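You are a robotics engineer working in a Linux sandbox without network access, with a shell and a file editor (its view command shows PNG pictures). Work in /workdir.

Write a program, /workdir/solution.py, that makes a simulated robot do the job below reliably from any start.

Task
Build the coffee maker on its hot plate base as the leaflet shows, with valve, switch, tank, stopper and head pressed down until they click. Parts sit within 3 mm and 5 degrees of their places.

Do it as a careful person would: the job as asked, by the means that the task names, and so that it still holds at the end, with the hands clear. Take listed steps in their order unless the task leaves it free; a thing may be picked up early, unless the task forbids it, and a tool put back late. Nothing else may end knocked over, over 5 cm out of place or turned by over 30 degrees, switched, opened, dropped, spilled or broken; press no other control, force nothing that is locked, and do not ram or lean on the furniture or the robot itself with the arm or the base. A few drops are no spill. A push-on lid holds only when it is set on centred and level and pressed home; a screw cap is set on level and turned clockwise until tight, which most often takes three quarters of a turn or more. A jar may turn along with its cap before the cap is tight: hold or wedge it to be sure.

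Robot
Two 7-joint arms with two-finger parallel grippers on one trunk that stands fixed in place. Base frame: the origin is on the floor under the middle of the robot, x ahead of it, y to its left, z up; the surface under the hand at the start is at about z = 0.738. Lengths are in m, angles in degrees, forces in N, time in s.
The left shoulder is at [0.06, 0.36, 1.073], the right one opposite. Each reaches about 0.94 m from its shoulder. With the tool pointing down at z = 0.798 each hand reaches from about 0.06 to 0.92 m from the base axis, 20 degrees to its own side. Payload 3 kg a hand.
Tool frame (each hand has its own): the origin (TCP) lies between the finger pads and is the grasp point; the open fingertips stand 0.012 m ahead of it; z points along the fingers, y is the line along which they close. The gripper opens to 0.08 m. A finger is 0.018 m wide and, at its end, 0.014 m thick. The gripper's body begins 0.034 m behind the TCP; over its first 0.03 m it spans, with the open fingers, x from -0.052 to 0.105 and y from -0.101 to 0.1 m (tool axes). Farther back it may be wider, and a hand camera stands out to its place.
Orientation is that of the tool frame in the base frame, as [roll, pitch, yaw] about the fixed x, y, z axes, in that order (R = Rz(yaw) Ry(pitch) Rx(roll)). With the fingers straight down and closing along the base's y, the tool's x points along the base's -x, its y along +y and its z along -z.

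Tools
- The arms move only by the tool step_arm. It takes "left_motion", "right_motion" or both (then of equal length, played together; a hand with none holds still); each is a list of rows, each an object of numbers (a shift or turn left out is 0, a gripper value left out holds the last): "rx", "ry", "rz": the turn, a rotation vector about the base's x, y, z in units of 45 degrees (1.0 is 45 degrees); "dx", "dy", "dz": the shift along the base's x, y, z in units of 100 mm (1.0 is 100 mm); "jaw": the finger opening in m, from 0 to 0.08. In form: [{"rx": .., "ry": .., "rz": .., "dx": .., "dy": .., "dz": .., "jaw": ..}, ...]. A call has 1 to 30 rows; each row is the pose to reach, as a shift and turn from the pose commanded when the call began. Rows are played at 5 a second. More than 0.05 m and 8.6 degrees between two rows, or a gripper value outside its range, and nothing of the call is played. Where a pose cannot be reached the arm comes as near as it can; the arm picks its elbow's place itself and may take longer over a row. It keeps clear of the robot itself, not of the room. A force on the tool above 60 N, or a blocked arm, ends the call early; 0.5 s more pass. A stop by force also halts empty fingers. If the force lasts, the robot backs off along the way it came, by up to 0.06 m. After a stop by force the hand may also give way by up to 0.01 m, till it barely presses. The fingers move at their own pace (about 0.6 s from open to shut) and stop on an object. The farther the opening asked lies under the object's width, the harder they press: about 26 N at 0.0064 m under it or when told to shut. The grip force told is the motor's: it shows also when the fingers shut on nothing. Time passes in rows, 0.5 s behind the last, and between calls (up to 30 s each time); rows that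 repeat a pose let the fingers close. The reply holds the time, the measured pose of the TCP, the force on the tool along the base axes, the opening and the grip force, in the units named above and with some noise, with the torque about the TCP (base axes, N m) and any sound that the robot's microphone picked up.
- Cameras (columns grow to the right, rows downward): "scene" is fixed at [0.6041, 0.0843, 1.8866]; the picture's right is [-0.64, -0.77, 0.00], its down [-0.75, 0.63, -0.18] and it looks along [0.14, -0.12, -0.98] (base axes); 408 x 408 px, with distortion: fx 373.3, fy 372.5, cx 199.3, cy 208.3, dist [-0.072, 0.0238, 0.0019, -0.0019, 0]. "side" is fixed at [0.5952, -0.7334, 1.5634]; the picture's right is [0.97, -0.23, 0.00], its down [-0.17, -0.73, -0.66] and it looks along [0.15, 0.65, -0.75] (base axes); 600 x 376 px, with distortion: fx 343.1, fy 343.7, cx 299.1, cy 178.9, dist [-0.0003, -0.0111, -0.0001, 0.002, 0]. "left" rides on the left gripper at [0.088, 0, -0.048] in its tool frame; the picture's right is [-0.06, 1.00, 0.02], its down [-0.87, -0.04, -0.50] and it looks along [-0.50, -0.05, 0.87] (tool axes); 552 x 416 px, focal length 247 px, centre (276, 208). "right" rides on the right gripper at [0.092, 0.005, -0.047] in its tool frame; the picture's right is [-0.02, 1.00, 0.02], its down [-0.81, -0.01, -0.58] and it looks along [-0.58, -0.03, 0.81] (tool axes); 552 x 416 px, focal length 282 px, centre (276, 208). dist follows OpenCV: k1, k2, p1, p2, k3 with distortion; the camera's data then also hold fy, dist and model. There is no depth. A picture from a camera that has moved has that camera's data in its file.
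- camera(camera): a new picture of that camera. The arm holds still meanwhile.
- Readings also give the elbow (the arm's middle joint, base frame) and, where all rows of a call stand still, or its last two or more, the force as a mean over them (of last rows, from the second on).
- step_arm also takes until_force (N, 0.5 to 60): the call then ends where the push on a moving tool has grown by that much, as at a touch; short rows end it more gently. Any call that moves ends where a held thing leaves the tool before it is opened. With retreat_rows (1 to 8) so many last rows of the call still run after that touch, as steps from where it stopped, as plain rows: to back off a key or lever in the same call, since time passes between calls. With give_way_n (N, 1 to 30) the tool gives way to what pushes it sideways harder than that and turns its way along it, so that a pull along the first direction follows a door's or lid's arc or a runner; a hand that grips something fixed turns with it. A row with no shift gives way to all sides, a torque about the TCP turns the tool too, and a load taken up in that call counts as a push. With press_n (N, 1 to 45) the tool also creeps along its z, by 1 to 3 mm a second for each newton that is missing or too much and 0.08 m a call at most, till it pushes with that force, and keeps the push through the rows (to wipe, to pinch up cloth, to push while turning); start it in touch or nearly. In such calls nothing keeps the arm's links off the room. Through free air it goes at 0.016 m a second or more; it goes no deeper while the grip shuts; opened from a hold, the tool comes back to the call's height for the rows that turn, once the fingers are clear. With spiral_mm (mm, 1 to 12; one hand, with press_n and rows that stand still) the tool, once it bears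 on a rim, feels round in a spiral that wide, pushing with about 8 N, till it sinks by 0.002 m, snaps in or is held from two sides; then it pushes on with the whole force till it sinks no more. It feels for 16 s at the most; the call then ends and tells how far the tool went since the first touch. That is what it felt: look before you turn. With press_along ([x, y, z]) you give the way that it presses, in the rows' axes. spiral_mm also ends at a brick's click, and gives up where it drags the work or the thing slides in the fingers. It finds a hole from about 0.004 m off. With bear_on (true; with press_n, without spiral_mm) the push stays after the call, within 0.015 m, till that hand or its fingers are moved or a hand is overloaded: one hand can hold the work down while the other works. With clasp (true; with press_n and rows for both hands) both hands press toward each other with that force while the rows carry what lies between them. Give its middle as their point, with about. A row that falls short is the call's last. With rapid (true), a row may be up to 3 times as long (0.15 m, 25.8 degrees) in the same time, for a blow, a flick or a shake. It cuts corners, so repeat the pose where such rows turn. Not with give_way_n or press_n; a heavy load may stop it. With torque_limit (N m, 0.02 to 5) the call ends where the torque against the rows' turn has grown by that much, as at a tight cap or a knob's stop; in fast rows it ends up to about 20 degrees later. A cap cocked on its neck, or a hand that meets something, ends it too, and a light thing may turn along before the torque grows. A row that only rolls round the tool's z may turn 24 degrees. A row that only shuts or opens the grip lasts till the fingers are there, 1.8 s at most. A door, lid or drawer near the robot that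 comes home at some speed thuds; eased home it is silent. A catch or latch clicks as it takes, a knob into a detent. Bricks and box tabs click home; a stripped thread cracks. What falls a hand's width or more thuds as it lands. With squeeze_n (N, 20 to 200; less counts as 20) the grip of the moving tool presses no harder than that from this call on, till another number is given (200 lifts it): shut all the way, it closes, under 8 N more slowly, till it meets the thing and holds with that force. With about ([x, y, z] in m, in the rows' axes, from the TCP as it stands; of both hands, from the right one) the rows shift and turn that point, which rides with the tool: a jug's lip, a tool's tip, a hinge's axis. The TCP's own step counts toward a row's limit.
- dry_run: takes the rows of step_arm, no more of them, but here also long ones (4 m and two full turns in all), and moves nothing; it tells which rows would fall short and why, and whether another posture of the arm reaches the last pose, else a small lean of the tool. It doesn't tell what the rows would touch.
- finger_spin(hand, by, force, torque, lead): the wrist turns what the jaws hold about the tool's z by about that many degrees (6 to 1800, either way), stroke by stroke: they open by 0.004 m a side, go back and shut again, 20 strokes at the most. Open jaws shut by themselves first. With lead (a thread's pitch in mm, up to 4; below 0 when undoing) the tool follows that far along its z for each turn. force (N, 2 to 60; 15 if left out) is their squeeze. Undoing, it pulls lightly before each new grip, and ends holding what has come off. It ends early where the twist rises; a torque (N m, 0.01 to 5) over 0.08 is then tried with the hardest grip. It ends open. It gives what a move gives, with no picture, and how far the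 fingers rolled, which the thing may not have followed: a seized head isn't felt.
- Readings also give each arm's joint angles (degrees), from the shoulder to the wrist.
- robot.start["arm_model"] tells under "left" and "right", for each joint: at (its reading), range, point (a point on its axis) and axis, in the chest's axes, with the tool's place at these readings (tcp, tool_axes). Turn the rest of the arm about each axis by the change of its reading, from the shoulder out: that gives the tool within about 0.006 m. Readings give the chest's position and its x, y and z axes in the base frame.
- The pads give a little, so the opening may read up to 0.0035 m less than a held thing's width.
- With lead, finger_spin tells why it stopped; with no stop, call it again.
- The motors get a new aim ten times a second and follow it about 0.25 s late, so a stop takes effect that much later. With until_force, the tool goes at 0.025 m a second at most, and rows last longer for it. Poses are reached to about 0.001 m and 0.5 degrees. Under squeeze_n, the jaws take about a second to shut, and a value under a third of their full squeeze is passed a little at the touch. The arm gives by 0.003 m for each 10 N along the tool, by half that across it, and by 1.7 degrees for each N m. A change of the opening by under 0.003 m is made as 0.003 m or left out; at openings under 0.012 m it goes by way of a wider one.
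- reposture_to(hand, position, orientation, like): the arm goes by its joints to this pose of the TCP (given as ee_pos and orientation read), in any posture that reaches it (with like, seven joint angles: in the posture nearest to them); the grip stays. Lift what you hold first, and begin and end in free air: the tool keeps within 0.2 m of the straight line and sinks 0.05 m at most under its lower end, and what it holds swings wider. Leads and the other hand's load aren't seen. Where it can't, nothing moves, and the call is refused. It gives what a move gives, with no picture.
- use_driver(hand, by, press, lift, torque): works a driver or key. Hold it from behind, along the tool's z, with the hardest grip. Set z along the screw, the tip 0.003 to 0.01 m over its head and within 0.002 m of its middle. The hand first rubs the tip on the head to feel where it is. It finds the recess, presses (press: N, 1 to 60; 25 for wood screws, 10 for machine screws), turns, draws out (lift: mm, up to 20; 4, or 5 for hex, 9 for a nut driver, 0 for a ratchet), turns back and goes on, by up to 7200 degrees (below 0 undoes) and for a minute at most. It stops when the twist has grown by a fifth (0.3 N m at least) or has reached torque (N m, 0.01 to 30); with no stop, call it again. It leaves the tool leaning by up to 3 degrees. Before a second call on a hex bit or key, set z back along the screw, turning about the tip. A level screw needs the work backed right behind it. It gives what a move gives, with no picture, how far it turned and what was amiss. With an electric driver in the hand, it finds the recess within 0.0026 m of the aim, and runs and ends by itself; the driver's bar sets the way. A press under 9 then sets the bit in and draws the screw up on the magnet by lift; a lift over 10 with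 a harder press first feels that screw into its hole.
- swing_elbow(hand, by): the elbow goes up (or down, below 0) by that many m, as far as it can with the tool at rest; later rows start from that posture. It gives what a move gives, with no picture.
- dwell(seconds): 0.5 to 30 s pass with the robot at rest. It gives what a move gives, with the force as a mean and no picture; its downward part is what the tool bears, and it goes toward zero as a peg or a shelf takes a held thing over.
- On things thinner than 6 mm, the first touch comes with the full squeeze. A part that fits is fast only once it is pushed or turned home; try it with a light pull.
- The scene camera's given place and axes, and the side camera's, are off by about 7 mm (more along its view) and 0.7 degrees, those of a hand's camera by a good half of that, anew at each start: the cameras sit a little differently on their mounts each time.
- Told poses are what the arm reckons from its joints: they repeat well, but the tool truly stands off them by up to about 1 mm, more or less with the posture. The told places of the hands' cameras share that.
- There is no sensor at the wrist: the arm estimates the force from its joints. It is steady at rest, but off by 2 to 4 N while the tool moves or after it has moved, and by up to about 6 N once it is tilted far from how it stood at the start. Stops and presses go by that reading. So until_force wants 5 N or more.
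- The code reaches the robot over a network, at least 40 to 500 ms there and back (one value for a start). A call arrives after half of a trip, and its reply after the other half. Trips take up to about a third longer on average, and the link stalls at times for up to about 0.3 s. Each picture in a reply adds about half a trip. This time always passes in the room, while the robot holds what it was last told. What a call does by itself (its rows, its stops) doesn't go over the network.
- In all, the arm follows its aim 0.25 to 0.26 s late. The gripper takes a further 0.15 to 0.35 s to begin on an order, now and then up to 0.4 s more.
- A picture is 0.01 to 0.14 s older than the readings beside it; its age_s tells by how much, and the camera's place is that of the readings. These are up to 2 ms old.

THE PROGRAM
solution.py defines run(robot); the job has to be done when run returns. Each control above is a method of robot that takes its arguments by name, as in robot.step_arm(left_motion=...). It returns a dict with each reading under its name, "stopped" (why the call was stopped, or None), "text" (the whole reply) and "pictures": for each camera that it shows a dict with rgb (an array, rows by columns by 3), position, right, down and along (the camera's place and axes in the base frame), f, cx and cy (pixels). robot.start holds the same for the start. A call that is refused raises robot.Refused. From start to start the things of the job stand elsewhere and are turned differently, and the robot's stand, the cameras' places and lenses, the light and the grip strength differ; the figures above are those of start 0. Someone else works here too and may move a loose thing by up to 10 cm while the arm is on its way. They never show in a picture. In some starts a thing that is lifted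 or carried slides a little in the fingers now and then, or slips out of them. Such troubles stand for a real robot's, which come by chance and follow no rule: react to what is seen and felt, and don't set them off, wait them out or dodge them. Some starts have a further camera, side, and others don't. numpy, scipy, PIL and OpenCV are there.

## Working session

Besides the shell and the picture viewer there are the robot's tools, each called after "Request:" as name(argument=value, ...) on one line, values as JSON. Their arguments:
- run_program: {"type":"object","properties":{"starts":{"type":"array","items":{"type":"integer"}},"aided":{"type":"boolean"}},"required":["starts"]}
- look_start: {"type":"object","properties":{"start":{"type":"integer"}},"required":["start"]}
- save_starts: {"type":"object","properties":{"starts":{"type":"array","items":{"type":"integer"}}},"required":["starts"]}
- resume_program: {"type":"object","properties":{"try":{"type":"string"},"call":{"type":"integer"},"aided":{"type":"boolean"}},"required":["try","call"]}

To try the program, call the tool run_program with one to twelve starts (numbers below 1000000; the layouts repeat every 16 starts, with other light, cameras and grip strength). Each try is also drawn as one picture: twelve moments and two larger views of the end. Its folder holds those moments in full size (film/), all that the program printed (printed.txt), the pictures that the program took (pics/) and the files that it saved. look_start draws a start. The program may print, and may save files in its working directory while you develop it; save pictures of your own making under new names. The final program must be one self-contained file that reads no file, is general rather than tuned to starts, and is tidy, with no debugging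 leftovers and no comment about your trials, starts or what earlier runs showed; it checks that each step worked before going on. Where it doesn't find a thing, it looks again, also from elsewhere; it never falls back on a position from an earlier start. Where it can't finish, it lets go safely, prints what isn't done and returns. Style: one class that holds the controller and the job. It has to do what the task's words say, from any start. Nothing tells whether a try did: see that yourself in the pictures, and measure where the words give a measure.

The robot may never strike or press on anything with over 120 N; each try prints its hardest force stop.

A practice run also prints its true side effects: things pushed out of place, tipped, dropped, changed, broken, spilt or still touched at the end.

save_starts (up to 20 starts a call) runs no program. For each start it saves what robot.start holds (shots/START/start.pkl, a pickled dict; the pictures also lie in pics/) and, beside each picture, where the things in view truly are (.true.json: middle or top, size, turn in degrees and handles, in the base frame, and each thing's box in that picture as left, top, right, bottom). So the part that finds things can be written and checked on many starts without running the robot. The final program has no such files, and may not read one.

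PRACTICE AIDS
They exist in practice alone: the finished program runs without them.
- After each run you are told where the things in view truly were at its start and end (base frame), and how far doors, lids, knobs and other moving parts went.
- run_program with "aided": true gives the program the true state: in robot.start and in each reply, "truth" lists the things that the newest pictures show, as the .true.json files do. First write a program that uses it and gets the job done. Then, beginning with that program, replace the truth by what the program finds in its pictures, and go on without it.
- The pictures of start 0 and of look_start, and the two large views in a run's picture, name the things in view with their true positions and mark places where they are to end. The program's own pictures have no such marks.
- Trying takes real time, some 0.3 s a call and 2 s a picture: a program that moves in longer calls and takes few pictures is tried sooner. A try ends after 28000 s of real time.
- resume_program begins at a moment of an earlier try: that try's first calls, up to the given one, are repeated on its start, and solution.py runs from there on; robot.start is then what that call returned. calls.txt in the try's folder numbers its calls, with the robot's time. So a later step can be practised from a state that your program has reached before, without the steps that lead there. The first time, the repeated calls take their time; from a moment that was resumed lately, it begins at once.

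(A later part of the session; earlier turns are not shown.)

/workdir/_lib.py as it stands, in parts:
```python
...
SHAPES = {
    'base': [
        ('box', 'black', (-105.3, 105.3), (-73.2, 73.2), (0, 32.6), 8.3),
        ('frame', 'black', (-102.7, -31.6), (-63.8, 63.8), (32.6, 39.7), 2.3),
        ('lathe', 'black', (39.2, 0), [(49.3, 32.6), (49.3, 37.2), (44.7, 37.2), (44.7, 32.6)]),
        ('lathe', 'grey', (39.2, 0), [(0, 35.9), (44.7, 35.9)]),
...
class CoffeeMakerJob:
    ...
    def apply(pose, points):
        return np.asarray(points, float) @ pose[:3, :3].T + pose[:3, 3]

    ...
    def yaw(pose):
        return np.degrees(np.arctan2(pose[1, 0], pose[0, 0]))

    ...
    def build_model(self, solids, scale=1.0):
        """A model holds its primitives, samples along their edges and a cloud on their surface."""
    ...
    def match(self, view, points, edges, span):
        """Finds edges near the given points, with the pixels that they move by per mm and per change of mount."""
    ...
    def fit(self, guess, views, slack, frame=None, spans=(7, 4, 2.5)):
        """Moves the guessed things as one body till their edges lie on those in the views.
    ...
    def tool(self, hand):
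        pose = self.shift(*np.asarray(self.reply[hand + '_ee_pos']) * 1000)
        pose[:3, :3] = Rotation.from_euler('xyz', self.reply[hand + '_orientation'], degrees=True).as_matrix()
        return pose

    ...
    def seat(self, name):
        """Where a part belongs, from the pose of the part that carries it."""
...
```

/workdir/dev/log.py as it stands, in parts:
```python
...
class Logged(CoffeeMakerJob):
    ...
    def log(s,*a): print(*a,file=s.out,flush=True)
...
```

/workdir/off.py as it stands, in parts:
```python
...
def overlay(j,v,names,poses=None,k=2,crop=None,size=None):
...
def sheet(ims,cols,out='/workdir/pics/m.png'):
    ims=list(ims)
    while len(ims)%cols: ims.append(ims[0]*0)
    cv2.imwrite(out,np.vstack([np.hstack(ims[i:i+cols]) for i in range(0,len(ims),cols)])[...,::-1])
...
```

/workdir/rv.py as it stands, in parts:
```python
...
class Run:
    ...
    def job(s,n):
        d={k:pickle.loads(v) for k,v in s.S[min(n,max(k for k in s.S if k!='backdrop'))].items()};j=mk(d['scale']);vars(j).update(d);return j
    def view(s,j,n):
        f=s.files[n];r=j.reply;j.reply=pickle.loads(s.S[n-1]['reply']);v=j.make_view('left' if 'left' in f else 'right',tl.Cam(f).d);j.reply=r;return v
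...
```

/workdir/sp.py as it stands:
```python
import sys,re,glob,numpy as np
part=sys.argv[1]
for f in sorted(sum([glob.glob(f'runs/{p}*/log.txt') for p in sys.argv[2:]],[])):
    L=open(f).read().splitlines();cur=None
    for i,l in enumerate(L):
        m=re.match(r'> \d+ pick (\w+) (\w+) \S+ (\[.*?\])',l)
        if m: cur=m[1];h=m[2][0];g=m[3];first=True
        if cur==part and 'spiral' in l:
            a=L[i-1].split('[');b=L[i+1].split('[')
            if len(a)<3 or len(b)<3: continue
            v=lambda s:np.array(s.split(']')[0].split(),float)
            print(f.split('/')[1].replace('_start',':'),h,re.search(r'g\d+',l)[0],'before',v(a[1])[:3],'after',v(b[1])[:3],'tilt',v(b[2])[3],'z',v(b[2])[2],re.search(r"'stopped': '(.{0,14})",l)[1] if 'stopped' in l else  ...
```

```bash
cd /workdir && cat crop.py rv.py; cat src/b_vision.py
```

```text
from rv import *
# crop.py RUN size cols n:name[:r] ...
R=Run(sys.argv[1]);ims=[]
for a in sys.argv[4:]:
    n,name,*raw=a.split(':');n=int(n);j=R.job(n);v=R.view(j,n)
    if j.held: j.poses[j.held.name]=v.tool@j.held.pose if v.camera==j.held.hand else j.tool(j.held.hand)@j.held.pose
    im=overlay(j,v,[] if raw else [name],crop=name,size=int(sys.argv[2]));cv2.putText(im,a,(3,14),0,.5,(255,255,0),1);ims.append(im)
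sheet(ims,int(sys.argv[3]))
from off import *
import os,re
class Run:
    def __init__(s,r):
        s.d=glob.glob(f'/workdir/runs/{r}')[0];s.S=pickle.load(open(s.d+'/states.pkl','rb'))
        cams=[int(l.split()[0]) for l in open(s.d+'/calls.txt') if l.strip().endswith('camera')]
        fs=sorted((f for f in glob.glob(s.d+'/pics/*.png') if not os.path.basename(f).startswith('000')),key=lambda f:int(os.path.basename(f).split('_')[0]))
        s.files=dict(zip(cams[::-1],fs[::-1]))
    def job(s,n):
        d={k:pickle.loads(v) for k,v in s.S[min(n,max(k for k in s.S if k!='backdrop'))].items()};j=mk(d['scale']);vars(j).update(d);return j
    def view(s,j,n):
        f=s.files[n];r=j.reply;j.reply=pickle.loads(s.S[n-1]['reply']);v=j.make_view('left' if 'left' in f else 'right',tl.Cam(f).d);j.reply=r;return v
if __name__=='__main__':
    R=Run(sys.argv[1]);k=float(sys.argv[2]);ims=[]
    for a in sys.argv[4:]:
        n=int(a.rstrip('r'));j=R.job(n);v=R.view(j,n)
        if j.held: j.poses[j.held.name]=j.tool(j.held.hand)@j.held.pose
        im=overlay(j,v,[] if a.endswith('r') else list(j.poses),k=k);cv2.putText(im,str(n),(3,14),0,.5,(255,255,0),1);ims.append(im)
    sheet(ims,int(sys.argv[3]))
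    # ------------------------------------------------------------------ geometry

    @staticmethod
    def shift(x=0.0, y=0.0, z=0.0):
        pose = np.eye(4)
        pose[:3, 3] = x, y, z
        return pose

    @staticmethod
    def turn(x=0.0, y=0.0, z=0.0):
        pose = np.eye(4)
        pose[:3, :3] = cv2.Rodrigues(np.radians([x, y, z]).astype(float))[0]
        return pose

    @staticmethod
    def apply(pose, points):
        return np.asarray(points, float) @ pose[:3, :3].T + pose[:3, 3]

    @staticmethod
    def rotation(pose):
        return Rotation.from_matrix(pose[:3, :3]).as_rotvec(degrees=True)

    @staticmethod
    def yaw(pose):
        return np.degrees(np.arctan2(pose[1, 0], pose[0, 0]))

    @staticmethod
    def tilt(pose):
        return np.degrees(np.arccos(np.clip(pose[2, 2], -1, 1)))

    @staticmethod
    def unit(vectors):
        return vectors / (np.linalg.norm(vectors, axis=-1, keepdims=True) + 1e-12)

    # ------------------------------------------------------------------ models

    @staticmethod
    def primitives(solids):
        """Splits solids into boxes (colour, low, high) and cone bands (colour, x, y, r0, z0, r1, z1)."""
        boxes, bands = [], []
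        for kind, colour, *size in solids:
            colour = list(COLOURS).index(colour)
            if kind == 'lathe':
                bands += [(colour, *size[0], *a, *b) for a, b in zip(size[1], size[1][1:])]
                continue
            (x0, x1), (y0, y1), (z0, z1) = size[:3]
            w = size[3] if len(size) > 3 else 0
            spans = [(x0, x1, y0, y1)]
            if kind == 'frame':
                spans = [(x0, x1, y0, y0 + w), (x0, x1, y1 - w, y1),
                         (x0, x0 + w, y0 + w, y1 - w), (x1 - w, x1, y0 + w, y1 - w)]
            elif w:
                spans = [(x0, x1, y0 + w, y1 - w), (x0 + w, x1 - w, y0, y1)]
                for x, y in product((x0 + w, x1 - w), (y0 + w, y1 - w)):
                    bands += [(colour, x, y, w, z0, w, z1), (colour, x, y, w, z1, 0, z1)]
            boxes += [(colour, a, c, z0, b, d, z1) for a, b, c, d in spans]
        return np.array(boxes, float).reshape(-1, 7), np.array(bands, float).reshape(-1, 7)

    @staticmethod
    def spread(length, gap):
        """Fractions that divide a length into pieces of about the given size."""
        count = max(1, int(length / gap + 0.537))
        return (np.arange(count) + 0.5) / count

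    def build_model(self, solids, scale=1.0):
        """A model holds its primitives, samples along their edges and a cloud on their surface."""
        boxes, bands = self.primitives(solids)
        boxes[:, 1:] *= scale
        bands[:, 1:] *= scale
        edges, cloud = [], []
        for index, (colour, *corners) in enumerate(boxes):
            low, high = np.reshape(corners, (2, 3))
            for axis, pick in product(range(3), product((0, 1), repeat=2)):
                along = self.spread(high[axis] - low[axis], 1.0)
                at = np.tile(np.insert(np.array(pick, float), axis, 0), (len(along), 1))
                at[:, axis] = along
                edges.append(np.c_[low + at * (high - low), np.tile([*np.eye(3)[axis], index], (len(at), 1))])
            grid = np.array(list(product(*[np.linspace(0, 1, int(s / 5) + 2) for s in high - low])))
            grid = grid[((grid == 0) | (grid == 1)).any(1)]
            cloud.append(np.c_[low + grid * (high - low), np.full(len(grid), colour)])
        for index, (colour, x, y, r0, z0, r1, z1) in enumerate(bands, len(boxes)):
            for r, z in ((r0, z0), (r1, z1)):
                a = 2 * np.pi * self.spread(2 * np.pi * r, 1.0)
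                edges.append(np.c_[x + r * np.cos(a), y + r * np.sin(a), z + 0 * a,
                                   -np.sin(a), np.cos(a), 0 * a, index + 0 * a])
            for r, z in np.linspace((r0, z0), (r1, z1), int(np.hypot(r1 - r0, z1 - z0) / 5) + 2):
                a = 2 * np.pi * self.spread(2 * np.pi * r, 4.0)
                cloud.append(np.c_[x + r * np.cos(a), y + r * np.sin(a), z + 0 * a, colour + 0 * a])
        cloud = np.vstack(cloud)
        low, high = cloud[:, :3].min(0), cloud[:, :3].max(0)
        return Record(boxes=boxes, bands=bands, edges=np.vstack(edges), cloud=cloud[:, :3], low=low, high=high,
                      colours=np.r_[boxes[:, 0], bands[:, 0]].astype(int), main=solids[0][1],
                      body=cloud[cloud[:, 3] == list(COLOURS).index(solids[0][1]), :3],
                      centre=(low + high) / 2, radius=np.linalg.norm(high - low) / 2)

    def set_scale(self, scale):
        self.scale = scale
        self.models = {name: self.build_model(solids, 1.0 if name in ('finger', 'palm') else scale)
                       for name, solids in SHAPES.items()}

    @staticmethod
    def hit_boxes(low, high, origin, rays):
        """The distance along each ray to each box; infinite where it misses."""
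        near, far = -np.inf, np.inf
        for axis in range(3):
            slope = 1 / (rays[:, axis, None] + 1e-12)
            a, b = (low[:, axis] - origin[axis]) * slope, (high[:, axis] - origin[axis]) * slope
            near, far = np.maximum(near, np.minimum(a, b)), np.minimum(far, np.maximum(a, b))
        return np.where((near <= far) & (far > 0), near, np.inf)

    @staticmethod
    def hit_bands(bands, origin, rays):
        _, x, y, r0, z0, r1, z1 = bands.T
        dx, dy, dz = rays.T[:, :, None]
        ox, oy, oz = origin[0] - x, origin[1] - y, origin[2]
        flat = np.abs(z1 - z0) < 0.01
        slope = np.where(flat, 0, r1 - r0) / np.where(flat, 1, z1 - z0)
        radius = r0 + slope * (oz - z0)
        a = dx * dx + dy * dy - (slope * dz) ** 2 + 1e-12
        b = ox * dx + oy * dy - radius * slope * dz
        square = b * b - a * (ox * ox + oy * oy - radius ** 2)
        root = np.sqrt(np.maximum(square, 0))
        t = (z0 - oz) / (dz + 1e-12)
        r = np.hypot(ox + t * dx, oy + t * dy)
        best = np.where(flat & (t > 0) & ((r - r0) * (r - r1) <= 0), t, np.inf)
        for t in ((-b - root) / a, (-b + root) / a):
            z = oz + t * dz
            best = np.where(~flat & (square > 0) & (t > 0) & (t < best) & ((z - z0) * (z - z1) <= 0), t, best)
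        return best

    def cast(self, things, origin, rays):
        """For each ray the colour that it meets, and which primitive of the first thing (else -1)."""
        depth = np.where(rays[:, 2] < 0, (self.table - 1 - origin[2]) / (rays[:, 2] - 1e-12), np.inf)
        colour = np.where(depth < 3000, TABLE, UNKNOWN)
        depth = np.full(len(rays), np.inf)
        primitive = np.full(len(rays), -1)
        for number, (name, pose) in enumerate(things):
            model = self.models[name]
            start, local = (origin - pose[:3, 3]) @ pose[:3, :3], rays @ pose[:3, :3]
            near = np.flatnonzero(self.hit_boxes(model.low[None] - 1, model.high[None] + 1, start, local)[:, 0] < depth)
            if not len(near):
                continue
            hits = np.c_[self.hit_boxes(model.boxes[:, 1:4], model.boxes[:, 4:], start, local[near]),
                         self.hit_bands(model.bands, start, local[near])]
            first, distance = hits.argmin(1), hits.min(1)
            closer = distance < depth[near]
            near, first = near[closer], first[closer]
            depth[near], colour[near] = distance[closer], model.colours[first]
            primitive[near] = first if number == 0 else -1
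        return colour, primitive

    def edge_samples(self, model, eye):
        """The model's fixed edges and the outlines of its round faces as seen from a point."""
        samples = [model.edges]
        for index, (_, x, y, r0, z0, r1, z1) in enumerate(model.bands, len(model.boxes)):
            if abs(z1 - z0) < 1:
                continue
            cosine = (r0 + (r1 - r0) / (z1 - z0) * (eye[2] - z0)) / (np.hypot(eye[0] - x, eye[1] - y) + 1e-9)
            for side in (-1, 1) if abs(cosine) < 1 else ():
                a = np.arctan2(eye[1] - y, eye[0] - x) + side * np.arccos(cosine)
                p, q = (np.array([x + r * np.cos(a), y + r * np.sin(a), z]) for r, z in ((r0, z0), (r1, z1)))
                along = self.spread(np.linalg.norm(q - p), 1.0)[:, None]
                samples.append(np.c_[p + along * (q - p), np.tile([*self.unit(q - p), index], (len(along), 1))])
        return np.vstack(samples)

    # ------------------------------------------------------------------ pictures

    def make_view(self, camera, data):
        told = self.shift(*np.asarray(data['position']) * 1000)
        told[:3, :3] = Rotation.from_matrix(np.array([data['right'], data['down'], data['along']]).T).as_matrix()
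        tools = {hand: self.tool(hand) for hand in SIDES}
        self.brackets.setdefault(camera, []).append(inv(told) @ tools[camera])
        tools[camera] = told @ np.median(self.brackets[camera], axis=0)
        hands = []
        for hand, tool in tools.items():
            half = self.width(hand) / 2
            hands += [('finger', tool @ self.turn(z=a) @ self.shift(y=half)) for a in (0, 180)]
            hands += [('palm', tool)] if hand != camera else []
        if self.held:
            hands.append((self.held.name, tools[self.held.hand] @ self.held.pose))
        return Record(camera=camera, told=told, f=data['f'], centre=np.array([data['cx'], data['cy']]) - 0.5,
                      rgb=np.asarray(data['rgb'])[..., :3].astype(np.float32), hands=hands, tool=tools[camera],
                      opening=self.width(camera), tints=None)

    def eye(self, view):
        return view.told @ self.mounts[view.camera]

    def project(self, view, points):
        """Pixel positions of points, and whether they lie in the picture."""
        local = self.apply(inv(self.eye(view)), points)
        pixels = local[..., :2] / np.maximum(local[..., 2:], 1.0) * view.f + view.centre
        return pixels, (local[..., 2] > 25) & (np.abs(pixels - view.centre) < view.centre - 4).all(-1)

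    def rays(self, view, pixels):
        return self.unit(np.c_[(pixels - view.centre) / view.f, np.ones(len(pixels))]) @ self.eye(view)[:3, :3].T

    @staticmethod
    def sample(image, pixels):
        pixels = np.clip(pixels, -10, 2000).astype(np.float32)
        return cv2.remap(image, pixels[..., 0], pixels[..., 1], cv2.INTER_LINEAR, borderMode=cv2.BORDER_REPLICATE)

    def expected_edges(self, view, name, poses, gap=2.5):
        """Points of a thing at which the view should show a change of colour, with normal and change."""
        model, pose, origin = self.models[name], poses[name], self.eye(view)[:3, 3]
        samples = self.edge_samples(model, (origin - pose[:3, 3]) @ pose[:3, :3])
        distance = np.linalg.norm(self.apply(pose, model.centre) - origin)
        gap *= np.clip(model.radius / 50, 0.5, 1.6)
        ids = np.arange(0, len(samples), max(1, round(gap * distance / view.f)))
        points = self.apply(pose, samples[ids, :3])
        pixels, keep = self.project(view, points)
        tangent = self.project(view, points + samples[ids, 3:6] @ pose[:3, :3].T)[0] - pixels
        normals = self.unit(tangent)[:, ::-1] * (1, -1)
        keep &= np.linalg.norm(tangent, axis=1) > 0.2 * view.f / distance
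        things = [(name, pose)] + [item for item in [*poses.items(), *view.hands] if item[0] != name]

        def sides(offset):
            probes = np.r_[pixels[keep] - offset * normals[keep], pixels[keep] + offset * normals[keep]]
            return (a.reshape(2, -1) for a in self.cast(things, origin, self.rays(view, probes)))

        colours, primitive = sides(0.2)
        change = PALETTE[colours[1]] - PALETTE[colours[0]]
        real = ((primitive == samples[ids[keep], 6]).any(0) & (colours != UNKNOWN).all(0)
                & (np.linalg.norm(change, axis=1) > 18))
        keep[keep] = real
        clean = (next(sides(1.3)) == colours[:, real]).all(0)
        keep[keep] = clean
        return Record(ids=ids[keep], points=points[keep], normals=normals[keep], change=change[real][clean])

    def find_edges(self, view, pixels, edges, span):
        """How far along its normal each expected edge is found (pixels), and how distinct it is (0 to 1)."""
        steps = np.arange(-np.ceil(span) - 1.5, np.ceil(span) + 1.6, 0.5)
        line = pixels[:, None] + steps[:, None] * edges.normals[:, None]
        tangent = (edges.normals[:, ::-1] * (1, -1))[:, None]
        strip = sum(self.sample(view.rgb, line + k * tangent) for k in (-1.1, 0, 1.1)) / 3
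        slopes = (strip[:, 4:] + strip[:, 3:-1] - strip[:, 1:-3] - strip[:, :-4]) @ OPPONENT.T
        way = self.unit(edges.change)
        # Where only the hue is expected to change, a step in brightness counts either way.
        slope = np.einsum('nsc,nc->ns', slopes, way) + 0.7 * np.abs(slopes[..., 0]) * (np.abs(way[:, :1]) < 0.12)
        before, peak, after = slope[:, :-2], slope[:, 1:-1], slope[:, 2:]
        size = np.maximum(peak, 0) / np.linalg.norm(edges.change, axis=1)[:, None]
        rating = np.where((peak >= before) & (peak > after), size, 0) * np.exp(-(steps[3:-3] / span) ** 2)
        at = np.arange(len(pixels)), rating.argmax(1)
        bend = np.minimum(before[at] - 2 * peak[at] + after[at], -1e-6)
        offset = steps[3:-3][at[1]] + np.clip(0.25 * (before[at] - after[at]) / bend, -0.5, 0.5)
        offset += BLOOM * way[:, 0]
        distinct = np.clip(np.minimum(size[at] / 0.25, (peak[at] - 5) / 7), 0, 1)
        return offset, distinct * (rating[at] > 0)

    def match(self, view, points, edges, span):
        """Finds edges near the given points, with the pixels that they move by per mm and per change of mount."""
        offset, distinct = self.find_edges(view, self.project(view, points)[0], edges, span)
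        local = self.apply(inv(self.eye(view)), points)
        pull = np.c_[edges.normals, -(edges.normals * local[:, :2]).sum(1) / local[:, 2]] * view.f / local[:, 2:]
        blur = np.hypot(0.5, 0.3 * view.f / local[:, 2])
        weight = distinct / blur ** 2 / (1 + len(points) / 12)
        return Record(offset=offset, distinct=distinct, blur=blur, weight=weight, pull=pull @ self.eye(view)[:3, :3].T,
                      mount=-np.c_[pull, np.radians(np.cross(local, pull))])

    @staticmethod
    def solve(rows, matches, span, slack, total):
        """One robust least-squares step, and the share of the edges that agree with it."""
        rows, step = np.vstack(rows), np.zeros(len(slack))
        offsets, distinct, blur, weights = np.hstack([(m.offset, m.distinct, m.blur, m.weight) for m in matches])
        for width in (span, span / 2, span / 3):
            weighted = rows.T * (weights / (1 + ((offsets - rows @ step) / np.maximum(width, 1.5 * blur)) ** 2) ** 2)
            step = np.linalg.solve(weighted @ rows + np.diag(slack ** -2), weighted @ offsets - total / slack ** 2)
        return step, float(np.mean(distinct * (np.abs(offsets - rows @ step) < 2 * blur)))

    def fit(self, guess, views, slack, frame=None, spans=(7, 4, 2.5)):
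        """Moves the guessed things as one body till their edges lie on those in the views.

        slack tells how far (mm, degrees) they may be off along and about the axes of the frame.
        The score is the share of the expected edges that is there.
        """
        first = next(iter(guess))
        frame = self.shift(*guess[first][:3, 3]) if frame is None else frame
        slack = np.r_[slack, VIEW_DOUBT * len(views)] + 1e-4
        total, poses, axes = np.zeros(len(slack)), dict(guess), frame[:3, :3]
        score = count = 0
        for span in spans:
            scene = {**self.poses, **poses}
            sets = [(view, self.expected_edges(view, name, scene)) for view in views for name in poses]
            sets = [(view, edges) for view, edges in sets if len(edges.points)]
            count = sum(len(edges.points) for _, edges in sets)
            if count < 8:
                return Record(poses=poses, pose=poses[first], score=0.0, count=count)
            for _ in range(4):
                pivot = frame[:3, 3] + axes @ total[:3]
                matches = [self.match(view, edges.points, edges, span) for view, edges in sets]
                rows = []
                for match, (view, edges) in zip(matches, sets):
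                    spin, sway = (np.radians(np.cross(edges.points - at, match.pull)) for at in (pivot, view.tool[:3, 3]))
                    doubts = [np.c_[match.pull[:, 2], sway[:, :2]] * (other is view) for other in views]
                    rows.append(np.hstack([match.pull @ axes, spin @ axes, *doubts]))
                step, score = self.solve(rows, matches, span, slack, total)
                total[:6] += step[:6]
                change = self.shift(*pivot + axes @ step[:3]) @ self.turn(*axes @ step[3:6]) @ self.shift(*-pivot)
                poses = {name: change @ pose for name, pose in poses.items()}
                for _, edges in sets:
                    edges.points = self.apply(change, edges.points)
        return Record(poses=poses, pose=poses[first], score=score, count=count)

    def pad_edges(self, view):
        """The edges of the dark finger pads, which show how the camera sits on the hand."""
        points, normals = [], []
        for side, ends in product((1, -1), PAD_EDGES):
            line = self.apply(view.tool, (np.linspace(*ends, 5) + (0, view.opening / 2, 0)) * (1, side, 1))
            pixels = self.project(view, line)[0]
            points += list(line)
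            normals += [side * self.unit(pixels[-1] - pixels[0])[::-1] * (1, -1)] * len(line)
        return Record(points=np.array(points), normals=np.array(normals), change=np.tile([-100, 0, 0], (len(points), 1)))

    def calibrate(self, views, names, spans):
        """Fits the cameras' mounts, the table's height and the parts' size, along with the parts' places."""
        slack = np.r_[np.tile([4, 4, 5, 0.4, 0.4, 0.4], 2), 8, 0.03, np.tile([5, 5, 3], len(names))]
        total, score = np.zeros(len(slack)), 0
        for span in spans:
            rows, matches = [], []
            for view, name in product(views, [None] + names):
                edges = self.expected_edges(view, name, self.poses) if name else self.pad_edges(view)
                if not len(edges.points):
                    continue
                match = self.match(view, edges.points, edges, span)
                row = np.zeros((len(edges.points), len(slack)))
                row[:, :12] = np.hstack([match.mount * (hand == view.camera) for hand in SIDES])
                if name:
                    lever, at = edges.points - self.poses[name][:3, 3], 14 + 3 * names.index(name)
                    row[:, 12], row[:, 13] = match.pull[:, 2], (match.pull * lever).sum(1)
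                    row[:, at:at + 3] = np.c_[match.pull[:, :2], np.radians(np.cross(lever, match.pull)[:, 2])]
                rows.append(row)
                matches.append(match)
            step, score = self.solve(rows, matches, span, slack, total)
            total += step
            for hand, change in zip(SIDES, step[:12].reshape(2, 6)):
                self.mounts[hand] = self.mounts[hand] @ self.shift(*change[:3]) @ self.turn(*change[3:])
            self.table += step[12]
            self.set_scale(self.scale * (1 + step[13]))
            self.poses = {name: self.shift(z=step[12]) @ pose for name, pose in self.poses.items()}
            for name, (x, y, turn) in zip(names, step[14:].reshape(-1, 3)):
                self.poses[name] = self.shift(x, y) @ self.poses[name] @ self.turn(z=turn)
        return score
```

```bash
cd /workdir && cat off.py | head -50; cat > hb.py <<'E'
from rv import *
# hole bias: fit only the features round the hole in the last view before the insertion
part=sys.argv[1];ims=[];rows=[]
S={'valve':SHAPES['base'][6:8],'tube':SHAPES['base'][4:6],'switch':SHAPES['base'][8:9]}[part]
for f in sorted(sum([glob.glob(f'runs/{p}*/log.txt') for p in sys.argv[2:]],[])):
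    L=open(f).read().splitlines();cur=None;r=f.split('/')[1];got=None;cam=None;aft=None
    for i,l in enumerate(L):
        m=re.match(r'> \d+ pick (\w+)',l)
        if m: cur=m[1]
        m=re.match(r'  #(\d+) cam',l)
        if m: cam=int(m[1])
        if cur==part and l.startswith('    over') and got is None: got=cam
        if cur==part and l.startswith('    down') and cam==got: aft=np.array(l.split('[')[1].split(']')[0].split(),float)[:3]
    if got is None or aft is None: continue
    try: R=Run(r);j=R.job(got);v=R.view(j,got)
    except Exception as e: print(r,'skip',e);continue
    j.models['hole']=j.build_model(S,j.scale);b=j.poses['base']
    g=j.fit({'hole':b},[v],(2,2,0,0,0,0),spans=(7,4,2.5));d=(inv(b)@g.pose)[:2,3]
    eye=j.apply(inv(j.seat(part)),j.eye(v)[:3,3])
    print(r.replace('_start',':'),v.camera[0],'%.2f'%g.score,g.count,'hole',d.round(1),'end',aft,'diff',(aft[:2]-d).round(1),'eye',eye.round(),'yaw %.0f'%j.yaw(b))
    if aft[2]<8: rows.append(np.r_[d,aft[:2],aft[:2]-d])
    j.poses['hole']=b;im=overlay(j,v,['hole'],crop='hole',size=220);cv2.putText(im,r[-3:],(3,14),0,.5,(255,255,0),1);ims.append(im)
print(np.mean(rows,0).round(2),np.std(rows,0).round(2));sheet(ims[-12:],6)
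E
export OMP_NUM_THREADS=1; python3 hb.py valve 016 018 019 020
```

```text
import glob,pickle,json,sys,time,numpy as np,cv2
import tl
np.set_printoptions(precision=2,suppress=True,linewidth=170)
SRC=''.join(open(f).read() for f in ['/workdir/src/a_shapes.py','/workdir/src/a2_consts.py']+sorted(glob.glob('/workdir/src/[b-h]_*.py')))
open('/workdir/_lib.py','w').write(SRC)
from _lib import *
import _lib
LONG=dict(base='hot plate base',tube='riser tube',jug='steel jug',cone='filter cone',mesh='mesh filter',arm='spray arm',cover='top cover',valve='inlet valve',switch='rocker switch',tank='water tank',stopper='jug stopper',head='brew head')
def mk(scale=1.,table=738.):
    j=CoffeeMakerJob.__new__(CoffeeMakerJob);j.mounts={h:np.eye(4) for h in SIDES};j.table=table;j.poses={};j.failed_grips=[];j.backdrop=np.zeros((1,3));j.brackets={};j.held=None;j.shoulders={h:np.array([60,360*s,1073.]) for h,s in SIDES.items()};j.set_scale(scale);return j
def tscale(T):
    r=tl.truth(10);return sum(sum(T[n]['size']) for n in LONG.values())/sum(sum(r[n]['size']) for n in LONG.values())
def tposes(j,T):
    o={}
    for n,l in LONG.items():
        if l not in T: continue
        t=T[l];c=j.models[n].centre
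        o[n]=j.shift(*np.array(t['centre'])*1000)@j.turn(z=t['yaw'])@j.shift(-c[0],-c[1],-t['size'][2]*500)
    return o
def overlay(j,v,names,poses=None,k=2,crop=None,size=None):
    poses={**j.poses,**(poses or {})}
    im=((v.rgb/255)**.65*255).astype(np.uint8);o=np.zeros(2)
    if crop:
        px=j.project(v,j.apply(poses[crop],j.models[crop].cloud))[0];px=np.clip(px,0,[551,415])
        c=(px.min(0)+px.max(0))/2;h=np.ptp(px,axis=0).max()/2+12;k=size/2/h;o=c-h
        im=cv2.warpAffine(im,np.array([[k,0,-o[0]*k],[0,k,-o[1]*k]]),(size,size),flags=cv2.INTER_CUBIC)
    else: im=cv2.warpAffine(im,np.array([[k,0,0],[0,k,0.]]),(int(552*k),int(416*k)),flags=cv2.INTER_CUBIC)
    for n in names:
        e=j.expected_edges(v,n,poses)
        if not len(e.points): continue
        px=j.project(v,e.points)[0];off,d=j.find_edges(v,px,e,2)
        for p,a,b in zip(px,off,d):
            cv2.circle(im,tuple(int(q) for q in (p-o)*k*16),20,(0,255,0) if abs(a)<1.2 and b>.5 else (255,0,255),-1,cv2.LINE_AA,4)
    return im[::-1,::-1].copy()
def sheet(ims,cols,out='/workdir/pics/m.png'):
    ims=list(ims)
    while len(ims)%cols: ims.append(ims[0]*0)
    cv2.imwrite(out,np.vstack([np.hstack(ims[i:i+cols]) for i in range(0,len(ims),cols)])[...,::-1])
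def oldview(j,st,h,d):
    j.reply=st;rel=np.linalg.inv(j.make_view(h,st['pictures'][h]).told)@j.tool(h)
    v=j.make_view(h,d);v.tool=v.told@rel;v.hands=[('finger',v.tool@j.turn(z=a)@j.shift(y=40)) for a in(0,180)];return v
def fileviews(j,files,s):
    st=tl.start(s);return [oldview(j,st,'left' if 'left' in f else 'right',tl.Cam(f).d) for f in files]
def surveyviews(j,s):
    st,o=pickle.load(open(f'/workdir/runs/007_start{s}/survey.pkl','rb'))
    return [oldview(j,st,h,r['pictures'][h]) for h,r in o if h!='scene']
016:102 l 0.94 128 hole [ 0.  -0.1] end [ 0.4 -0.5  4.8] diff [ 0.4 -0.4] eye [ 47. -83. 103.] yaw -96
016:104 l 1.00 26 hole [ 0.  -0.2] end [-0.2 -1.2  6.1] diff [-0.2 -1. ] eye [  8. -76. 103.] yaw -90
016:105 r 1.00 27 hole [ 0.  -0.7] end [-0.4 -1.3  0.2] diff [-0.4 -0.6] eye [  -3. -104.   75.] yaw -76
016:106 l 1.00 23 hole [0. 0.] end [-0.4  0.6 10.5] diff [-0.4  0.6] eye [ 34. -79. 119.] yaw -90
016:107 r 0.95 126 hole [-0.5  0.2] end [ 0.1 -2.5  5.5] diff [ 0.6 -2.7] eye [-33. -98.  73.] yaw -84
016:108 l 0.86 114 hole [ 0.  -0.3] end [ 0.3 -1.3  5.1] diff [ 0.3 -1. ] eye [ 46. -84.  88.] yaw -102
016:109 l 1.00 131 hole [-0.  -0.1] end [ 0.4 -1.1 -0.6] diff [ 0.4 -1. ] eye [ 65. -59.  79.] yaw -103
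016:110 l 0.77 114 hole [ 0.4 -0.5] end [ 0.2 -1.3  5. ] diff [-0.2 -0.8] eye [  2. -89. 102.] yaw -75
018:101 l 1.00 28 hole [ 0.  -0.4] end [0.  0.3 6. ] diff [-0.   0.7] eye [  0. -80. 118.] yaw -104
018:111 l 0.93 102 hole [ 0.  -0.6] end [ 0.5  0.7 10.7] diff [0.5 1.3] eye [-23. -84. 109.] yaw -68
018:112 l 0.00 0 hole [-0.  -0.1] end [-0.2 -0.1  8.9] diff [-0.2 -0. ] eye [ 46. -79. 117.] yaw -119
018:113 l 1.00 19 hole [-0.  -0.3] end [-0.1  0.9  5.6] diff [-0.1  1.2] eye [ -2. -83. 118.] yaw -69
018:115 l 1.00 25 hole [ 0.  -0.1] end [ 0.6  0.7 10.6] diff [0.6 0.8] eye [  6. -80. 111.] yaw -103
019:114 l 1.00 20 hole [-0.1 -0.3] end [-0.1  4.5  9.6] diff [-0.   4.8] eye [  7. -86. 115.] yaw -54
019:115 l 0.94 108 hole [ 0.  -0.3] end [-0.2 -0.  13. ] diff [-0.2  0.3] eye [  6. -82. 106.] yaw -103
020:115 l 1.00 104 hole [ 0.1 -0.3] end [ 0.3 -1.   5.3] diff [ 0.2 -0.7] eye [  6. -82. 106.] yaw -103
020:116 l 1.00 19 hole [-0.  -0.3] end [-0.1 -1.4  3.9] diff [-0.1 -1.1] eye [-10. -76. 110.] yaw -78
020:117 l 0.96 102 hole [ 0.1 -0.4] end [ 0.2 -0.5  5.3] diff [ 0.1 -0.1] eye [  0. -91. 114.] yaw -104
020:118 l 1.00 107 hole [ 0.3 -1. ] end [-2.   1.8  8.3] diff [-2.3  2.8] eye [ 42. -81. 101.] yaw -96
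020:119 r 1.00 15 hole [-0.2 -0.5] end [-1.8 -1.6 -0.3] diff [-1.6 -1.1] eye [ 67. -72.  72.] yaw -95
020:130 l 1.00 25 hole [-0.1 -0.7] end [-1.1 -0.5  5.1] diff [-1.   0.2] eye [ 12. -80. 108.] yaw -54
[-0.01 -0.32 -0.13 -0.93 -0.12 -0.61] [0.17 0.23 0.6  0.8  0.57 0.89]
```

View /workdir/pics/m.png

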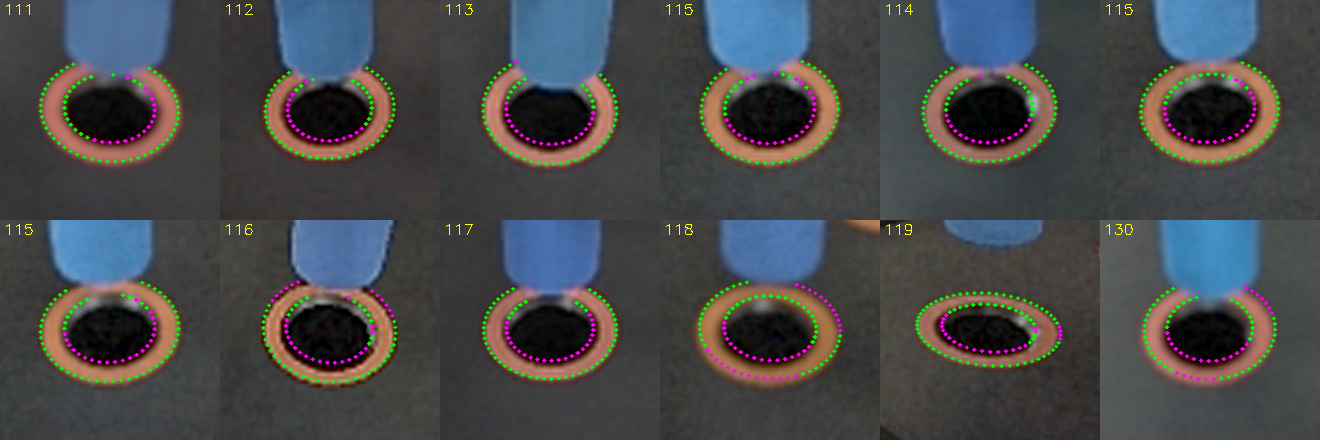

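```bash
cd /workdir && cat > hb.py <<'E'
from rv import *
# hole bias: fit only the features round the hole, and the held part, in the last view before the insertion
part=sys.argv[1];ims=[];rows=[]
S={'valve':[('lathe','copper',(-67.3,-35.2),[(6.8,33.1),(9.5,33.1)]),('lathe','hole',(-67.3,-35.2),[(0,33.1),(6.8,33.1)])],'tube':SHAPES['base'][4:6],'switch':SHAPES['base'][8:9]}[part]
for f in sorted(sum([glob.glob(f'runs/{p}*/log.txt') for p in sys.argv[2:]],[])):
    L=open(f).read().splitlines();cur=None;r=f.split('/')[1];got=None;cam=None;aft=None
    vec=lambda l:np.array(l.split('[')[1].split(']')[0].split(),float)
    for i,l in enumerate(L):
        m=re.match(r'> \d+ pick (\w+)',l)
        if m: cur=m[1]
        m=re.match(r'  #(\d+) cam',l)
        if m: cam=int(m[1])
        if cur==part and l.startswith('    over') and got is None: got=cam;ov=vec(l)
        if cur==part and l.startswith('    down') and cam==got and aft is None: aft=vec(l)
    if got is None or aft is None: continue
    try: R=Run(r);j=R.job(got);v=R.view(j,got)
    except Exception as e: print(r,'skip',e);continue
    j.models['hole']=j.build_model(S,j.scale);j.models['base']=j.build_model([q for q in SHAPES['base'][:4]],j.scale);b=j.poses['base']
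    g=j.fit({'hole':b},[v],(2,2,0,0,0,0),spans=(7,4,2.5));d=(inv(b)@g.pose)[:2,3]
    p=v.tool@j.held.pose;h=j.fit({part:p},[v],(2,2,0,0,0,0),spans=(7,4,2.5));e=(h.pose-p)[:3,3]@b[:3,:2]
    rel=ov[:2]+e-d
    rows.append((aft[2],r.replace('_start',':')+v.camera[0]+' %.2f %d hole %s part %s over %s down %s rel %s'%(g.score,g.count,d.round(1),e.round(1),ov[:2],aft[:3],rel.round(1))))
    j.poses['hole']=g.pose;j.poses[part]=h.pose;im=overlay(j,v,['hole',part],crop=part,size=260);cv2.putText(im,r[-3:],(3,14),0,.5,(255,255,0),1);ims.append(im)
for _,t in sorted(rows): print(t)
sheet(ims[-10:],5)
E
export OMP_NUM_THREADS=1; python3 hb.py valve 016 018 019 020
```

```text
018:113l 1.00 113 hole [-0.  -0.3] part [ 0.  -0.6] over [-0.1 -0.2] down [-0.1  0.9  5.6] rel [-0.1 -0.5]
018:101l 0.99 117 hole [ 0.  -0.3] part [ 0.  -0.6] over [0.1 0.2] down [0.  0.3 6. ] rel [ 0.1 -0.1]
018:112l 1.00 115 hole [-0.1 -0.2] part [ 0.1 -0.2] over [-0. -0.] down [-0.2 -0.1  8.9] rel [ 0.2 -0. ]
016:106l 1.00 113 hole [-0.1  0.3] part [ 0.2 -0.6] over [-0.4  0.5] down [-0.4  0.6 10.5] rel [-0.1 -0.4]
018:115l 0.98 124 hole [ 0.1 -0.1] part [ 0.  -0.5] over [ 0.8 -0.4] down [ 0.6  0.7 10.6] rel [ 0.8 -0.8]
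018:111l 1.00 122 hole [ 0.3 -0.1] part [-0.2 -0.6] over [ 0.8 -0.2] down [ 0.5  0.7 10.7] rel [ 0.3 -0.7]
019:115l 1.00 125 hole [ 0.1 -0.1] part [0.  0.6] over [-0.6  0.3] down [-0.2 -0.  13. ] rel [-0.7  1. ]
020:115l 0.98 122 hole [ 0.1 -0.1] part [0.  0.8] over [0.1 0.4] down [-0.1 -0.3 13.5] rel [0.1 1.3]
020:116l 1.00 114 hole [-0.  -0.6] part [-0.   1.1] over [-0.4  0.2] down [-0.3  0.1 13.5] rel [-0.4  1.9]
016:102l 1.00 135 hole [0.  0.1] part [-0.5  0.6] over [-0.2  0.4] down [-0.2  0.1 13.8] rel [-0.7  0.9]
016:108l 1.00 149 hole [-0.1 -0.2] part [-0.5  1. ] over [-0.4 -0.7] down [ 0.1 -0.8 13.8] rel [-0.8  0.5]
016:110l 1.00 140 hole [ 0.2 -0.4] part [-0.2  0.7] over [0.2 0.2] down [ 0.3 -0.6 13.8] rel [-0.2  1.3]
016:104l 1.00 120 hole [ 0.  -0.1] part [0.  0.9] over [-0.1  0. ] down [-0.4 -0.5 13.9] rel [-0.1  0.9]
019:114l 0.94 118 hole [ 0.1 -0.3] part [-0.   0.6] over [-0.2  0.2] down [-0.2  0.2 13.9] rel [-0.3  1.1]
020:130l 1.00 118 hole [-0.2 -0.4] part [ 0.1 -0.1] over [-0.7 -0.1] down [-0.4 -0.1 13.9] rel [-0.4  0.3]
016:107r 1.00 149 hole [-0.1  0.6] part [0.4 1.2] over [-0.3  0.1] down [-0.2 -0.3 14. ] rel [0.2 0.7]
016:109l 1.00 142 hole [-0.3  0.3] part [-0.8  1.1] over [ 0.1 -0.1] down [ 0.2  0.2 14. ] rel [-0.4  0.7]
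020:117l 0.99 120 hole [ 0.1 -0.2] part [0.  0.8] over [0.2 0.5] down [ 0.2  0.5 14.1] rel [0.1 1.5]
016:105r 1.00 140 hole [ 0.  -0.6] part [0.2 0.9] over [ 0.2 -0.1] down [ 0.1 -0.5 14.2] rel [0.4 1.4]
020:118l 1.00 139 hole [-0.1 -0.6] part [ 0.  -0.1] over [0.  0.6] down [ 0.3  0.4 14.5] rel [0.1 1.1]
020:119r 0.99 143 hole [-0.  -0.2] part [-1.3  1.3] over [-0.4  0.3] down [-0.4 -0.1 14.6] rel [-1.7  1.8]
```

View /workdir/pics/m.png

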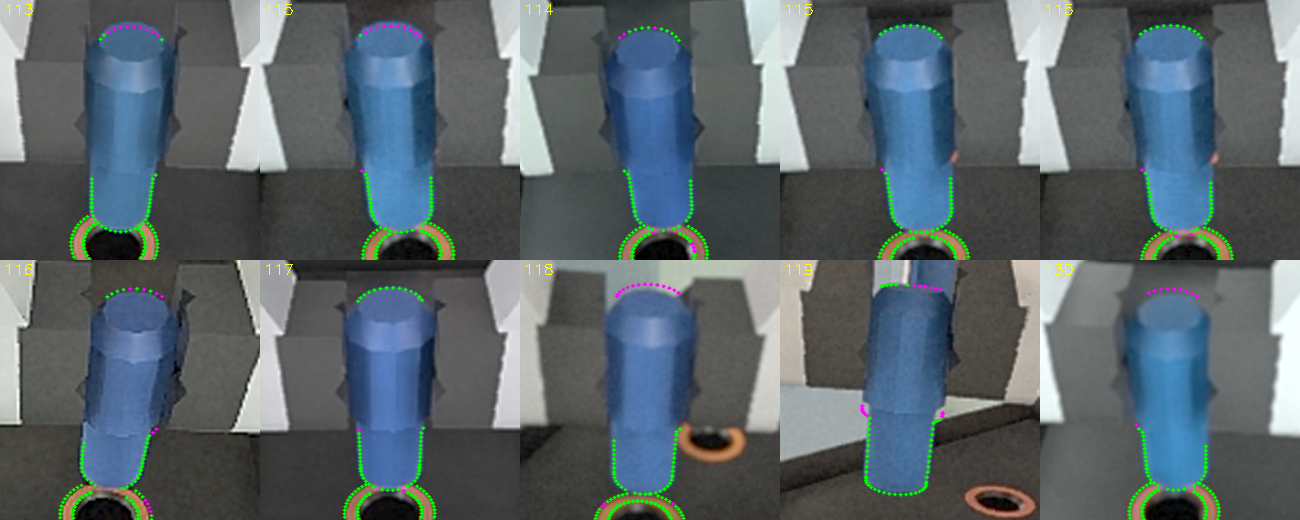

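```bash
cd /workdir; export OMP_NUM_THREADS=1; python3 hb.py switch 016 018 019 020
```

```text
016:105l 0.96 70 hole [-0.2 -0.4] part [ 0.1 -0.4] over [ 37.8 -41.6] down [ 37.9 -41.4 -15.9] rel [ 38.1 -41.6]
018:101r 0.88 74 hole [ 0.6 -2.2] part [-0.3  0. ] over [ 0.7 -0.2] down [-0.1 -0.1  1.7] rel [-0.1  2. ]
018:111r 1.00 53 hole [ 0.1 -0.3] part [ 0.7 -0.1] over [-0.1  0. ] down [ 0.4 -0.2  1.9] rel [0.5 0.3]
016:106l 0.78 87 hole [-0.2  0. ] part [-0.2  0.5] over [-0.1 -0.2] down [ 0.1 -0.2  2.1] rel [-0.1  0.3]
016:108l 0.83 75 hole [ 0.6 -1.6] part [-0.3  0.8] over [-0.2 -0.3] down [ 0.1 -0.5  2.2] rel [-1.2  2.2]
016:104r 0.77 74 hole [1.  0.6] part [-0.1  0.7] over [-0.  -0.5] down [-0.3  0.2  2.3] rel [-1.1 -0.4]
020:119l 1.00 33 hole [ 0.7 -0.4] part [0.5 0. ] over [-0.3 -0.4] down [-0.1 -0.2  2.3] rel [-0.4  0.1]
016:102r 0.86 74 hole [0.8 1.1] part [-0.2  0.5] over [-0.2 -0.2] down [0.  0.3 2.6] rel [-1.2 -0.9]
016:107r 0.88 76 hole [-0.1  0.9] part [-0.1  0. ] over [-0.2  0.1] down [-0.5  0.1  2.6] rel [-0.2 -0.8]
019:114r 0.95 85 hole [-0.4 -1.4] part [ 0.1 -0.2] over [0.  0.1] down [-0.3 -0.5 13.3] rel [0.5 1.3]
016:110r 0.83 74 hole [ 0.5 -1.6] part [-0.4  0.6] over [0.3 0.3] down [-0.3 -0.2 14. ] rel [-0.6  2.4]
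020:116r 0.69 72 hole [-0.5 -1.9] part [-0.5  0.6] over [-0.4  0.2] down [ 0.5 -0.8 14.3] rel [-0.4  2.7]
020:117r 0.85 74 hole [ 0.5 -2.2] part [0.1 2.4] over [-0.2 -0.1] down [-0.1 -0.3 14.4] rel [-0.7  4.6]
018:115r 0.93 56 hole [ 0.4 -2.9] part [ 0.2 -1. ] over [-0.1 -0.1] down [-0.1 -0.4 14.6] rel [-0.3  1.8]
020:118r 0.85 74 hole [ 0.8 -2.3] part [0.1 0.2] over [-0.5  0.6] down [-0.2 -0.8 15. ] rel [-1.2  3.1]
016:109l 0.74 71 hole [ 0.5 -1.8] part [-0.3  0.9] over [0.7 0.3] down [ 0.3  0.2 15.2] rel [-0.1  3. ]
018:112r 0.98 53 hole [ 2.  -0.5] part [-1.  -0.1] over [-0.2  0.3] down [-0.1  0.2 15.2] rel [-3.2  0.7]
018:113l 0.88 72 hole [ 0.5 -1.9] part [-0.3  0.7] over [0.2 0.3] down [ 0.2  0.  15.3] rel [-0.6  2.9]
020:130r 0.84 82 hole [ 0.8 -1.6] part [0.  0.9] over [ 0.8 -0.3] down [ 0.8  0.2 15.3] rel [-0.   2.1]
020:115r 0.93 52 hole [ 0.5 -3.1] part [ 0.1 -0.9] over [-0.4  0.3] down [-0.3  0.2 15.6] rel [-0.8  2.5]
019:115r 0.87 71 hole [ 0.4 -1.7] part [-0.4  0.9] over [0.4 0.9] down [-0.2  0.8 15.7] rel [-0.4  3.5]
```

View /workdir/pics/m.png

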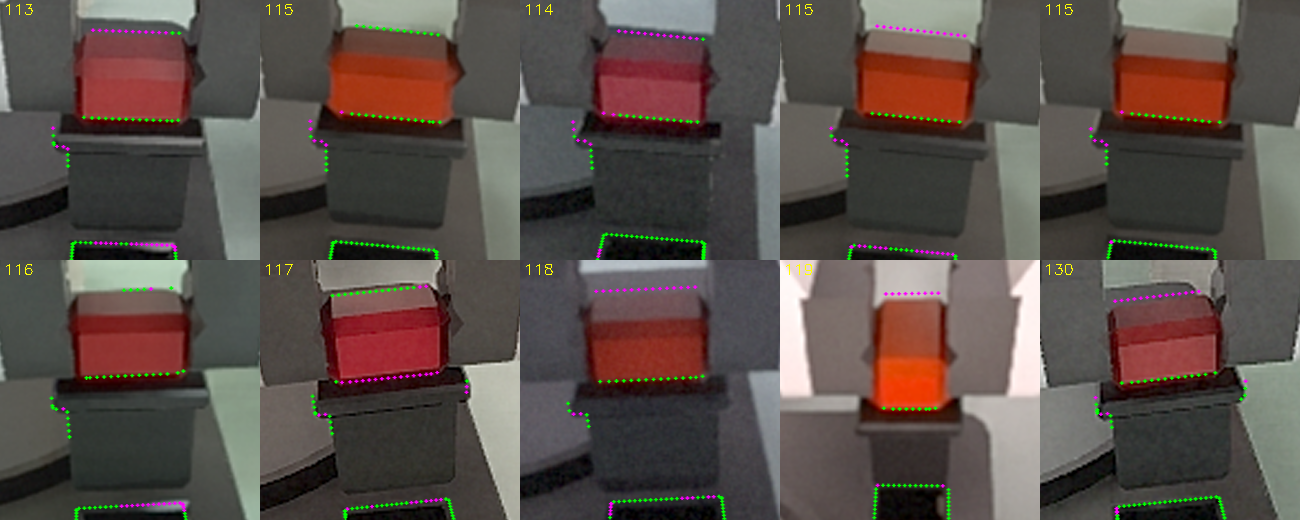

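```bash
cd /workdir && cat > bi.py <<'E'
import sys,re,glob,numpy as np,collections
np.set_printoptions(precision=1,suppress=True)
D=collections.defaultdict(list)
for f in sorted(sum([glob.glob(f'runs/{p}*/log.txt') for p in sys.argv[1:]],[])):
    cur=None;last={}
    for l in open(f):
        m=re.match(r'> \d+ pick (\w+)',l)
        if m: cur=m[1];last[cur]=[None,0,0,None]
        if cur and l.startswith('    down'): last[cur][0]=np.array(l.split('[')[1].split(']')[0].split(),float);last[cur][1]+=1
        if cur and 'spiral' in l: last[cur][2]=1
        if cur and re.match(r'> \d+ review '+cur,l) and last[cur][3] is None and l.count('[')>1: last[cur][3]=np.array(l.split('[')[2].split(']')[0].split(),float)
    for k,(v,n,s,t) in last.items():
        if v is not None and abs(v[:2]).max()<6 and t is not None: D[k].append(np.r_[v[:3],n,s,t[:2]])
for k,v in D.items(): v=np.array(v);print(k,len(v),'down',v[:,:3].mean(0),v[:,:3].std(0),'descents %.1f max %d spiral %.2f'%(v[:,3].mean(),v[:,3].max(),v[:,4].mean()),'true after',v[:,5:].mean(0),v[:,5:].std(0))
E
python3 bi.py 016 019 020
```

```text
switch 16 down [ 0.1 -0.7  1.5] [0.4 1.2 1. ] descents 1.6 max 2 spiral 0.56 true after [0.1 0.2] [0.5 0.6]
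valve 14 down [-0.2 -0.7  4.7] [0.6 1.6 3.1] descents 1.9 max 2 spiral 0.93 true after [-0.1  0.3] [0.5 0.6]
tube 14 down [0. 0. 0.] [0.5 0.4 0.3] descents 1.0 max 1 spiral 0.00 true after [-0.4 -0.1] [0.9 0.5]
tank 14 down [-0.   0.2  1.3] [0.4 0.6 0.5] descents 2.0 max 2 spiral 0.00 true after [-0.3 -0. ] [0.5 0.5]
jug 14 down [-0.2  0.3  0. ] [0.4 0.4 0.3] descents 1.0 max 1 spiral 0.00 true after [-0.9 -0. ] [1.3 1.2]
stopper 14 down [-0.   0.2  0.8] [0.4 0.3 0.2] descents 1.0 max 1 spiral 0.00 true after [-0.7 -1.2] [1.3 0.9]
head 14 down [-0.3  0.4  1.6] [0.3 0.3 0.6] descents 1.0 max 1 spiral 0.00 true after [-0.5  0.1] [0.5 0.5]
cone 14 down [ 0.3 -0.1  1.3] [0.4 0.4 2.2] descents 1.0 max 1 spiral 0.00 true after [-0.5  0.2] [0.6 1.1]
mesh 14 down [-0.   0.4  0.5] [0.4 0.4 0.6] descents 1.0 max 1 spiral 0.00 true after [-1.2  0.2] [0.9 0.9]
arm 13 down [ 0.  -0.   0.7] [0.4 0.3 0.6] descents 3.2 max 17 spiral 0.00 true after [ 0.2 -0.1] [0.6 0.5]
cover 13 down [ 0.5 -0.1  0.6] [1.  0.3 0.4] descents 1.2 max 3 spiral 0.15 true after [-0.3  0.1] [0.6 0.6]
```

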